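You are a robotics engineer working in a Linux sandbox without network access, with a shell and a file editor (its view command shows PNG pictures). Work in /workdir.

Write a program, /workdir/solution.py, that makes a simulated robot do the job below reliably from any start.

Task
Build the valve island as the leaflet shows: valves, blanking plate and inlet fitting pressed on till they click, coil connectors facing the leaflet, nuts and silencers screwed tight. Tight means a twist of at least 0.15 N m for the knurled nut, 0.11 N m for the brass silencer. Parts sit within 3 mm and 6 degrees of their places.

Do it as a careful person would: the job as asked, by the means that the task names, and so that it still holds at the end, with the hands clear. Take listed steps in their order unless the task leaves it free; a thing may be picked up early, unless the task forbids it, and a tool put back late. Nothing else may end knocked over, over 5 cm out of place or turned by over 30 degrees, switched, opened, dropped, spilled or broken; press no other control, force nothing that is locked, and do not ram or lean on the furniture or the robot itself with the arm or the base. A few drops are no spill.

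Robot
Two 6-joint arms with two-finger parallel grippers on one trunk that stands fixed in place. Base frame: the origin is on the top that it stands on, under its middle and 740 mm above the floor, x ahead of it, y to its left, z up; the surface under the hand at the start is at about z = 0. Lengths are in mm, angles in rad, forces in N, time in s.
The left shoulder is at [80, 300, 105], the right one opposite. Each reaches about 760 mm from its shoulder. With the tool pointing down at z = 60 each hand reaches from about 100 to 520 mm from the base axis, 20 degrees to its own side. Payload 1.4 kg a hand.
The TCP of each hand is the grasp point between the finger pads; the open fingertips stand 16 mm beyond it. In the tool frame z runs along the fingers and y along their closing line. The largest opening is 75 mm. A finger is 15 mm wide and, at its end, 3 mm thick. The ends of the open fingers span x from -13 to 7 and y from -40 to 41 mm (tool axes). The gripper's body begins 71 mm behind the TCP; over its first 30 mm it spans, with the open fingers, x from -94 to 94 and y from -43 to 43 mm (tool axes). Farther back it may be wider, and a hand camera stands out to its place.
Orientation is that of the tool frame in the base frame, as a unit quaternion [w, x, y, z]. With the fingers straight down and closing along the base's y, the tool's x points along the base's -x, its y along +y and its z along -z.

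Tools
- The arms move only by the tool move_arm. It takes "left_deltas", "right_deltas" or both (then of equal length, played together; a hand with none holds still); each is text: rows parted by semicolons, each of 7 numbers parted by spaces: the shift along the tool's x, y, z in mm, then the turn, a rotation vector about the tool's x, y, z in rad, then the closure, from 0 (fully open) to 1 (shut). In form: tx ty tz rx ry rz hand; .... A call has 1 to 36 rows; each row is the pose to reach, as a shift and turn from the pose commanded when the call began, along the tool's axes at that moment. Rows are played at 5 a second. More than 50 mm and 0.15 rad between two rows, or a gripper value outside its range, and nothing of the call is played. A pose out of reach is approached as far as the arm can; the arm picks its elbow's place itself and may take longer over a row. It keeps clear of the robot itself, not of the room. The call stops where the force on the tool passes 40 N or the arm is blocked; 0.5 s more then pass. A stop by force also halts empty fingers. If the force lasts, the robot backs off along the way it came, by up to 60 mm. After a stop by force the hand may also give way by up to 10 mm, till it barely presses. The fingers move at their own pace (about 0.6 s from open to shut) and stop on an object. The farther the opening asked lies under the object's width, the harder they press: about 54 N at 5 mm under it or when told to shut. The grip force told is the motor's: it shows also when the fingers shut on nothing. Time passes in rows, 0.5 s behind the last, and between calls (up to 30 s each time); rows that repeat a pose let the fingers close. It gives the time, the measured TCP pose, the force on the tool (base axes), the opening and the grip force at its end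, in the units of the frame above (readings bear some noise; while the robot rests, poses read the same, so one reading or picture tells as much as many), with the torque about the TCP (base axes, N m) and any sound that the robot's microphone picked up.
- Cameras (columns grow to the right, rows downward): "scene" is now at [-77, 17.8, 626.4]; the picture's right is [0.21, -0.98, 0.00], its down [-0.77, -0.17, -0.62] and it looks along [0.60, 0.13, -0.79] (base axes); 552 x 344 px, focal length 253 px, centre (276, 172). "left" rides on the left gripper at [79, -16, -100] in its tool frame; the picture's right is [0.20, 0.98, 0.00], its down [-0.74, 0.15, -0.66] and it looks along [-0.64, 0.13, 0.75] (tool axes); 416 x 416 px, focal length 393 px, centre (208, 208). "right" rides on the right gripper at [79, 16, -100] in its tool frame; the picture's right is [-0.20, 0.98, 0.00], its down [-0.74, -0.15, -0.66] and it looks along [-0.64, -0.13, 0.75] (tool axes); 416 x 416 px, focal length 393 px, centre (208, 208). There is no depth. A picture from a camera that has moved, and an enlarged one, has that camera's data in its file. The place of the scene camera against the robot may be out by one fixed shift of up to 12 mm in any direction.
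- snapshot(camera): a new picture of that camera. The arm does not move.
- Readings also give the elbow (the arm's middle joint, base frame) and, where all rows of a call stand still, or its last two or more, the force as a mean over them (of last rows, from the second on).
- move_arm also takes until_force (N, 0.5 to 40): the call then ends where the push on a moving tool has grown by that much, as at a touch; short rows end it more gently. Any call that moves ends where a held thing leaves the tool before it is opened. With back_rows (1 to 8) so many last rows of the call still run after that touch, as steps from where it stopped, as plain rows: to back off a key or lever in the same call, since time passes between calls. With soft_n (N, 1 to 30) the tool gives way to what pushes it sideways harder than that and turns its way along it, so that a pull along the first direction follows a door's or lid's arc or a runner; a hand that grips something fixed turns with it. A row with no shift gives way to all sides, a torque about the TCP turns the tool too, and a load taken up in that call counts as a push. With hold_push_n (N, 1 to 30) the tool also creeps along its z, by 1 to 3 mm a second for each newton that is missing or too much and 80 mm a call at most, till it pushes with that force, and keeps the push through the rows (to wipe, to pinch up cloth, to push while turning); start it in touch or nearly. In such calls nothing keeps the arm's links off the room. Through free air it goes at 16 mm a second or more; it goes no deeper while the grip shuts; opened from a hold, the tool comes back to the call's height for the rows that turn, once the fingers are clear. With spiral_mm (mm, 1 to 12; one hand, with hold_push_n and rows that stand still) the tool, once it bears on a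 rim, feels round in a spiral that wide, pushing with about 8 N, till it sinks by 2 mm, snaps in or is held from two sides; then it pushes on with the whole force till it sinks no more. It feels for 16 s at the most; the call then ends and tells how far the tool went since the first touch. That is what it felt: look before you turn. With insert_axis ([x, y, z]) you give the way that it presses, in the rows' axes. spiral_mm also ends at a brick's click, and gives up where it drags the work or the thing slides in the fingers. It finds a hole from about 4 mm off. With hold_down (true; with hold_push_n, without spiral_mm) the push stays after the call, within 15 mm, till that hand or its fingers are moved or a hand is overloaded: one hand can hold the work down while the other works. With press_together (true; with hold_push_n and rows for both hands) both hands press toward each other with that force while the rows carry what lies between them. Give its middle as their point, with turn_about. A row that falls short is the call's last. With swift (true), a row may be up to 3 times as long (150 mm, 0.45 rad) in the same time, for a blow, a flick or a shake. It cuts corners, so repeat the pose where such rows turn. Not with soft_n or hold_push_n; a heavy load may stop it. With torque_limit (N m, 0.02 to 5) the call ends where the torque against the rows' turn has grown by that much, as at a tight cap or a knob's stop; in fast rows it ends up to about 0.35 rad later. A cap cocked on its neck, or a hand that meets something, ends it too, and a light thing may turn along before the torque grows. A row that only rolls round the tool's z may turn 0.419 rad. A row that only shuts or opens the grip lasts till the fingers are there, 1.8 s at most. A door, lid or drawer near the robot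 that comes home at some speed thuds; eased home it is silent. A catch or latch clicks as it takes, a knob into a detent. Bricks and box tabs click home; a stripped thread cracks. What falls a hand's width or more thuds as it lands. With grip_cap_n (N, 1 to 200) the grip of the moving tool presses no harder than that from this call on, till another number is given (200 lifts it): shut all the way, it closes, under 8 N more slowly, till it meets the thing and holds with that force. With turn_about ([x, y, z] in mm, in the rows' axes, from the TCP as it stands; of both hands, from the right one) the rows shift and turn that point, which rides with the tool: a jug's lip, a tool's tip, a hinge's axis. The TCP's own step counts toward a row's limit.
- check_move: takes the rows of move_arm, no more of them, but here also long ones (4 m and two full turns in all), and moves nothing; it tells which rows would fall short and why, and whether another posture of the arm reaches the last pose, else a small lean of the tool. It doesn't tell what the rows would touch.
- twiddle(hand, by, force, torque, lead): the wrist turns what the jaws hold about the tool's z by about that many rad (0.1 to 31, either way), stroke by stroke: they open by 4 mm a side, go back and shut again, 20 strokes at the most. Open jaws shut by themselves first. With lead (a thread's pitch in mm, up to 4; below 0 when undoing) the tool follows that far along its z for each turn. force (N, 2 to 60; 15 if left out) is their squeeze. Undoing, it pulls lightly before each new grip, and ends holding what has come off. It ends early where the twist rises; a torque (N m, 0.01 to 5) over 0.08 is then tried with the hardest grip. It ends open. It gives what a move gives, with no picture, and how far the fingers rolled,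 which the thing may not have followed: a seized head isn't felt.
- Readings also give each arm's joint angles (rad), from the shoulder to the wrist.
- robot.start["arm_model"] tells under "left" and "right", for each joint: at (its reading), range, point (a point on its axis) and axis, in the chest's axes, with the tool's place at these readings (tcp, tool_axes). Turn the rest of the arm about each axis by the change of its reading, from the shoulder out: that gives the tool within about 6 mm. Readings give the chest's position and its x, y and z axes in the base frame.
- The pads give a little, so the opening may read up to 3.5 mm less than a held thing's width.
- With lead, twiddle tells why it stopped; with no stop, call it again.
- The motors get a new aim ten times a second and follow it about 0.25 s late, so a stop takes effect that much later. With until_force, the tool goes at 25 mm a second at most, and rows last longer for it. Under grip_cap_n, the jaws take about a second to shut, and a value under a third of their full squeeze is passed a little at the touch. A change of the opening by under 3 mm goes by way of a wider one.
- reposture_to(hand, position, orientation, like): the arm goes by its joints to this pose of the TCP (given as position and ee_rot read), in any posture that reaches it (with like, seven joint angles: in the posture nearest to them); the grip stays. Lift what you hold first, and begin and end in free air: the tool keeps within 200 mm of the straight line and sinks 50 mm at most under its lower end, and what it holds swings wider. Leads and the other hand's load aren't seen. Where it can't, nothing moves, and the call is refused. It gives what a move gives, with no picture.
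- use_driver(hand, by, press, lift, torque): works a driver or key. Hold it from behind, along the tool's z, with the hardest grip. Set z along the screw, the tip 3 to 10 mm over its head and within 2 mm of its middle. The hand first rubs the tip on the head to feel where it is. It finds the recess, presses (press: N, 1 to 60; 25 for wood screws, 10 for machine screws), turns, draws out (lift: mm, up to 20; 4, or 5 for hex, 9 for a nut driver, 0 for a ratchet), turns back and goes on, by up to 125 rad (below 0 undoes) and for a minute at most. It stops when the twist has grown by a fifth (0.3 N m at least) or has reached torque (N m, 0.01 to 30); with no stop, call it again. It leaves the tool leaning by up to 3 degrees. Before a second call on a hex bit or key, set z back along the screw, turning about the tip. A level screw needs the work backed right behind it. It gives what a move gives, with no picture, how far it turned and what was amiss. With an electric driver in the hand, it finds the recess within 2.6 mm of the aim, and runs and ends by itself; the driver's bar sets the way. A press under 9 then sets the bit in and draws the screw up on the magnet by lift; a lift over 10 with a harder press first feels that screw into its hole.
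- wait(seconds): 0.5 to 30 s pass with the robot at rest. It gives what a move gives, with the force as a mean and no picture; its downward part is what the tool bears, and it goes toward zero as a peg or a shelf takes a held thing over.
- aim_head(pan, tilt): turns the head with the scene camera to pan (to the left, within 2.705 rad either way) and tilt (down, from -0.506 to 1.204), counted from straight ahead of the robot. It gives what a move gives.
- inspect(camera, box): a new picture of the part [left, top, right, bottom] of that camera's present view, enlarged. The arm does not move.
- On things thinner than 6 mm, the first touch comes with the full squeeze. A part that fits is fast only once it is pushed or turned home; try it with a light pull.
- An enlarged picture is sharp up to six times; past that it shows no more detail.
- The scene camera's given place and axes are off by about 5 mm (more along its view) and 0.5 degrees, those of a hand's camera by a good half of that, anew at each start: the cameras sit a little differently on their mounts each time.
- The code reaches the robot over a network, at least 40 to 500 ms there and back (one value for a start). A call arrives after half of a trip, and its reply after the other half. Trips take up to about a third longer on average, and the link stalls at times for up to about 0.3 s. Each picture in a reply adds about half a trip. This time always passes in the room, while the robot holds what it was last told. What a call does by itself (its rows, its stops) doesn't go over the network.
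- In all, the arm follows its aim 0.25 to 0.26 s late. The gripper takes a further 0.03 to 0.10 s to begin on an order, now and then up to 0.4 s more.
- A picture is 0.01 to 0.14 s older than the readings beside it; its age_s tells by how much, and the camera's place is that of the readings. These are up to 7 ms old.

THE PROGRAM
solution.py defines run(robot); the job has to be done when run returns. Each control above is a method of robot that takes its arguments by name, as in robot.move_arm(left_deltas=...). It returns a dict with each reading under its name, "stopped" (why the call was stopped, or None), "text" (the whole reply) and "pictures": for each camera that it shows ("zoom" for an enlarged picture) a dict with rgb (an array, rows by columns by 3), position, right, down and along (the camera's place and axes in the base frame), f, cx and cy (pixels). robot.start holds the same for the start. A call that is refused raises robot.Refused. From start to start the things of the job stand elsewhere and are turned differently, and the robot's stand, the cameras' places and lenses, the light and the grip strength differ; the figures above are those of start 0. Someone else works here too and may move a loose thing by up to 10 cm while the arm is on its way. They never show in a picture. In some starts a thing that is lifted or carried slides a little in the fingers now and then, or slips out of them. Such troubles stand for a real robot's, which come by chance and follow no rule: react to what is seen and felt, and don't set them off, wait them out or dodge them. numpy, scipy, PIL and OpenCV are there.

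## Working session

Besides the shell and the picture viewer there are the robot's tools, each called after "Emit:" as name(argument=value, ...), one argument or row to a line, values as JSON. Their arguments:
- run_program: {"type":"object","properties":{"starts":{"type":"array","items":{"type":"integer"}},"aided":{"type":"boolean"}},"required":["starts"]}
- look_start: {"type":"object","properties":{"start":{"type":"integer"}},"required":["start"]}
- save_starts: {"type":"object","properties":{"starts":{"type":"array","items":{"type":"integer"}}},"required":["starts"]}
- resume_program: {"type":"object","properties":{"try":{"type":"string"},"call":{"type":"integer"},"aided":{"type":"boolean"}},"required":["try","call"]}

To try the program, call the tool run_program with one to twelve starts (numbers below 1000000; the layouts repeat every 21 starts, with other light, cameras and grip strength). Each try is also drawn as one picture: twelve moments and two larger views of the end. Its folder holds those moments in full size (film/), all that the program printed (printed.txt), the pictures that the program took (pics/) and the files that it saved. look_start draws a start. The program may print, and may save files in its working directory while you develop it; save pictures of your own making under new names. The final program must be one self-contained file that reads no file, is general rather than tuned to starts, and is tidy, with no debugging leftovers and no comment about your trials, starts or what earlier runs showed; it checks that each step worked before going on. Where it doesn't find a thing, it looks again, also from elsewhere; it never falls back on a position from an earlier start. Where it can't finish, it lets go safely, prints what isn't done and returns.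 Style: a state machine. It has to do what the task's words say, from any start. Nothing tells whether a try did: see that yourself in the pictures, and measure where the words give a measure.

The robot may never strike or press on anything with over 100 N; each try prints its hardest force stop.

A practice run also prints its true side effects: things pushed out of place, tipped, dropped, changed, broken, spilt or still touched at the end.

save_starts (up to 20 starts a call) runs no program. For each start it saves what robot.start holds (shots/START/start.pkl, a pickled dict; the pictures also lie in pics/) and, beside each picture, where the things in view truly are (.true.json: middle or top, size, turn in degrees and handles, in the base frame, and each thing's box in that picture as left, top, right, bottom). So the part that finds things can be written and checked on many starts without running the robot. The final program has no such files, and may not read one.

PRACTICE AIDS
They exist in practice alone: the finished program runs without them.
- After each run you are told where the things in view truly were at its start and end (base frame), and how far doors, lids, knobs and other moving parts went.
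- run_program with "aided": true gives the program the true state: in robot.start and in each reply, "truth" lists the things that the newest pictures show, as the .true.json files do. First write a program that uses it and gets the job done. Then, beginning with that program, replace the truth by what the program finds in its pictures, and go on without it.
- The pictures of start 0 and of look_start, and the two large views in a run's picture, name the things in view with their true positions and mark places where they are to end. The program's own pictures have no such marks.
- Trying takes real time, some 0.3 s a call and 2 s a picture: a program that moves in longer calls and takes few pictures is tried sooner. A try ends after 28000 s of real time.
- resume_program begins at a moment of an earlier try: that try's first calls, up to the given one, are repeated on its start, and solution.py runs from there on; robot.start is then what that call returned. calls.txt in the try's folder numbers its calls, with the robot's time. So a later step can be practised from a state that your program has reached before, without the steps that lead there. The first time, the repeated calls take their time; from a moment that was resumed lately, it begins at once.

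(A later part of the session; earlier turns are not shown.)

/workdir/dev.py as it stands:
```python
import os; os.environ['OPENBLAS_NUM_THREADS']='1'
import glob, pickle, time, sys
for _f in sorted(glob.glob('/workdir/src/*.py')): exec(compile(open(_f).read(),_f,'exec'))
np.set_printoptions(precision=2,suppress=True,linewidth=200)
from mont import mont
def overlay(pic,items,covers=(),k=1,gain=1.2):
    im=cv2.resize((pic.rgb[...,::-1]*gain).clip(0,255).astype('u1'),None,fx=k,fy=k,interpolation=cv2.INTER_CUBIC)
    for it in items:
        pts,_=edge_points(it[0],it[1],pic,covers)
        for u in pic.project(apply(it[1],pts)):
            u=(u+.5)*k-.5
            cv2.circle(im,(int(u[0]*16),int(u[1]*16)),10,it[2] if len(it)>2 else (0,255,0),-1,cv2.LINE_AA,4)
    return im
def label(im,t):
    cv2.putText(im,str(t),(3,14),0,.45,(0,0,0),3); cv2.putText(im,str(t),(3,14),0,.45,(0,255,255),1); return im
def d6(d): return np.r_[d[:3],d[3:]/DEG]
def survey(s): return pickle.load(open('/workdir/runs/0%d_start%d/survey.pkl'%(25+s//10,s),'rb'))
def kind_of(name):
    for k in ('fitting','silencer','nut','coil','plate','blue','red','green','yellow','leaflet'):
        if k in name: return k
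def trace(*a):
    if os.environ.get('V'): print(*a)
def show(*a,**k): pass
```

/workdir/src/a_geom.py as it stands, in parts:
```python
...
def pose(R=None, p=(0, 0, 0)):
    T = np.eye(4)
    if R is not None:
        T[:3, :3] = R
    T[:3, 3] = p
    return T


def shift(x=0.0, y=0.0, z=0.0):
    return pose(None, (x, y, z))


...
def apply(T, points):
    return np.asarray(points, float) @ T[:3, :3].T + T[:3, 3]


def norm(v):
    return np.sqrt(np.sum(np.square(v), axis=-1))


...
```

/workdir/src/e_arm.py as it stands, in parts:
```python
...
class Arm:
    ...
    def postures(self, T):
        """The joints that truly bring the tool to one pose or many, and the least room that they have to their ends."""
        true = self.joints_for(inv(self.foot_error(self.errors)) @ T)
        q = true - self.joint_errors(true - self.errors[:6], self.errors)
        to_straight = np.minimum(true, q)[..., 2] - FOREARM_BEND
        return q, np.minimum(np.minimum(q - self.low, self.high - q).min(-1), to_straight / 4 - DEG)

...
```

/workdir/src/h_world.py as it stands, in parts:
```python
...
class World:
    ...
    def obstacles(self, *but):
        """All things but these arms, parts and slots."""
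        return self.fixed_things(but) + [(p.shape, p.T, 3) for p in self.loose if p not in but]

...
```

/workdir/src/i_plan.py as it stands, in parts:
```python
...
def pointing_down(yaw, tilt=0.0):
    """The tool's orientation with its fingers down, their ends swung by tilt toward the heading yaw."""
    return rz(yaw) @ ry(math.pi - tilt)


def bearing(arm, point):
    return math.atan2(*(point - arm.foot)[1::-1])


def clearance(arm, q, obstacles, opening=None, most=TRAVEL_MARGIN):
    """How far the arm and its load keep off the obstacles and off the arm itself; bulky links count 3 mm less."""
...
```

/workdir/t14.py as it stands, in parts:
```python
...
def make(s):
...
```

```bash
cd /workdir; cat > t15.py <<'E'
from t14 import *
W=make(12); A=W.arms[0]; A.errors[3]=-6.5*DEG; print(A.low/DEG,A.high/DEG); W.loose=[]
for s in W.slots: s.filled=True
for k in (0,1):
  slot=[s for s in W.slots if s.kind=='nut'][k]; c=apply(W.M@slot.seat,[0,0,20]); print(c,norm((c-A.foot)[:2]))
  for tilt in (0,8,15,22,30,40,50):
    yaws=bearing(A,c)+np.arange(105,-106,-15)*DEG
    tools=np.array([pose(pointing_down(y,tilt*DEG),c)@shift(*-PAD) for y in yaws])
    q,room=A.postures(shift(z=-8)@tools)
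    print(tilt,np.round(A.postures(tools)[1]/DEG).astype(int),np.array([round(clearance(A,x,W.obstacles(A,slot),32,9)) for x in q]))
E
python3 t15.py
```

```text
[-173.  -88.    2.  -88.  -88. -118.] [148. 118. 175.  88.  88. 118.]
[514.86 286.45 116.  ] 455.06205615448965
0 [-11 -15 -25 -24 -24 -24 -23 -23 -23 -24 -24 -24 -25 -15 -11] [ 4  4  4  1 -2 -1  2  0 -1 -2 -2  1  4  4  4]
8 [-17 -16 -14 -13 -13 -12 -12 -12 -12 -12 -13 -13 -14 -16 -17] [3 3 3 3 3 3 3 3 3 3 4 3 3 3 3]
15 [-25 -16 -10  -4   1   5   7   7   7   5   1  -4 -10 -16 -25] [2 2 2 2 2 2 2 2 2 2 4 2 2 2 2]
22 [-32 -18  -6   4  11  12  12  13  12  12  11   4  -6 -18 -32] [0 1 1 1 1 1 1 1 1 2 4 2 1 1 0]
30 [-35 -21  -3  11  13  15  16  16  16  15  13  11  -3 -21 -35] [-5  1  1  1  1  1  1  1  1  2  4  2  1  1 -5]
40 [-40 -27   0  14  17  19  20  20  20  19  17  14   0 -27 -40] [-9  0  0  0  0  0  0  0  1  2  4  2  1  0 -6]
50 [-47 -36   2  16  19  22  23  23  23  22  19  16   2 -36 -47] [ -6   0   0   0 -10  -5   0   0   2   3   4   2   1   0  -3]
[482.23 254.03 116.  ] 424.72715523459465
0 [ -4  -6  -8 -11 -14 -18 -22 -25 -22 -18 -14 -11  -8  -6  -4] [4 4 4 4 4 4 4 4 4 4 4 4 4 4 4]
8 [-8 -6 -5 -3 -2 -1  0  0  0 -1 -2 -3 -5 -6 -8] [3 3 3 2 3 3 3 3 3 2 3 3 3 3 3]
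15 [-12  -7  -2   3   7  10  12  12  12  10   7   3  -2  -7 -12] [2 2 2 2 2 2 2 2 2 3 3 2 2 2 2]
22 [-17  -8   1   9  14  15  15  15  15  15  14   9   1  -8 -17] [1 1 1 1 1 1 1 1 1 3 3 1 1 1 1]
30 [-25 -10   3  14  16  17  18  18  18  17  16  14   3 -10 -25] [1 1 1 1 1 1 1 1 1 3 3 1 1 1 1]
40 [-42 -14   5  16  19  21  22  22  22  21  19  16   5 -14 -42] [0 0 0 0 0 0 0 0 2 3 3 2 0 0 0]
50 [-48 -21   5  18  21  23  25  25  25  23  21  18   5 -21 -48] [ -2   0   0   0 -11   0   0   0   2   3   4   2   1   0  -3]
```

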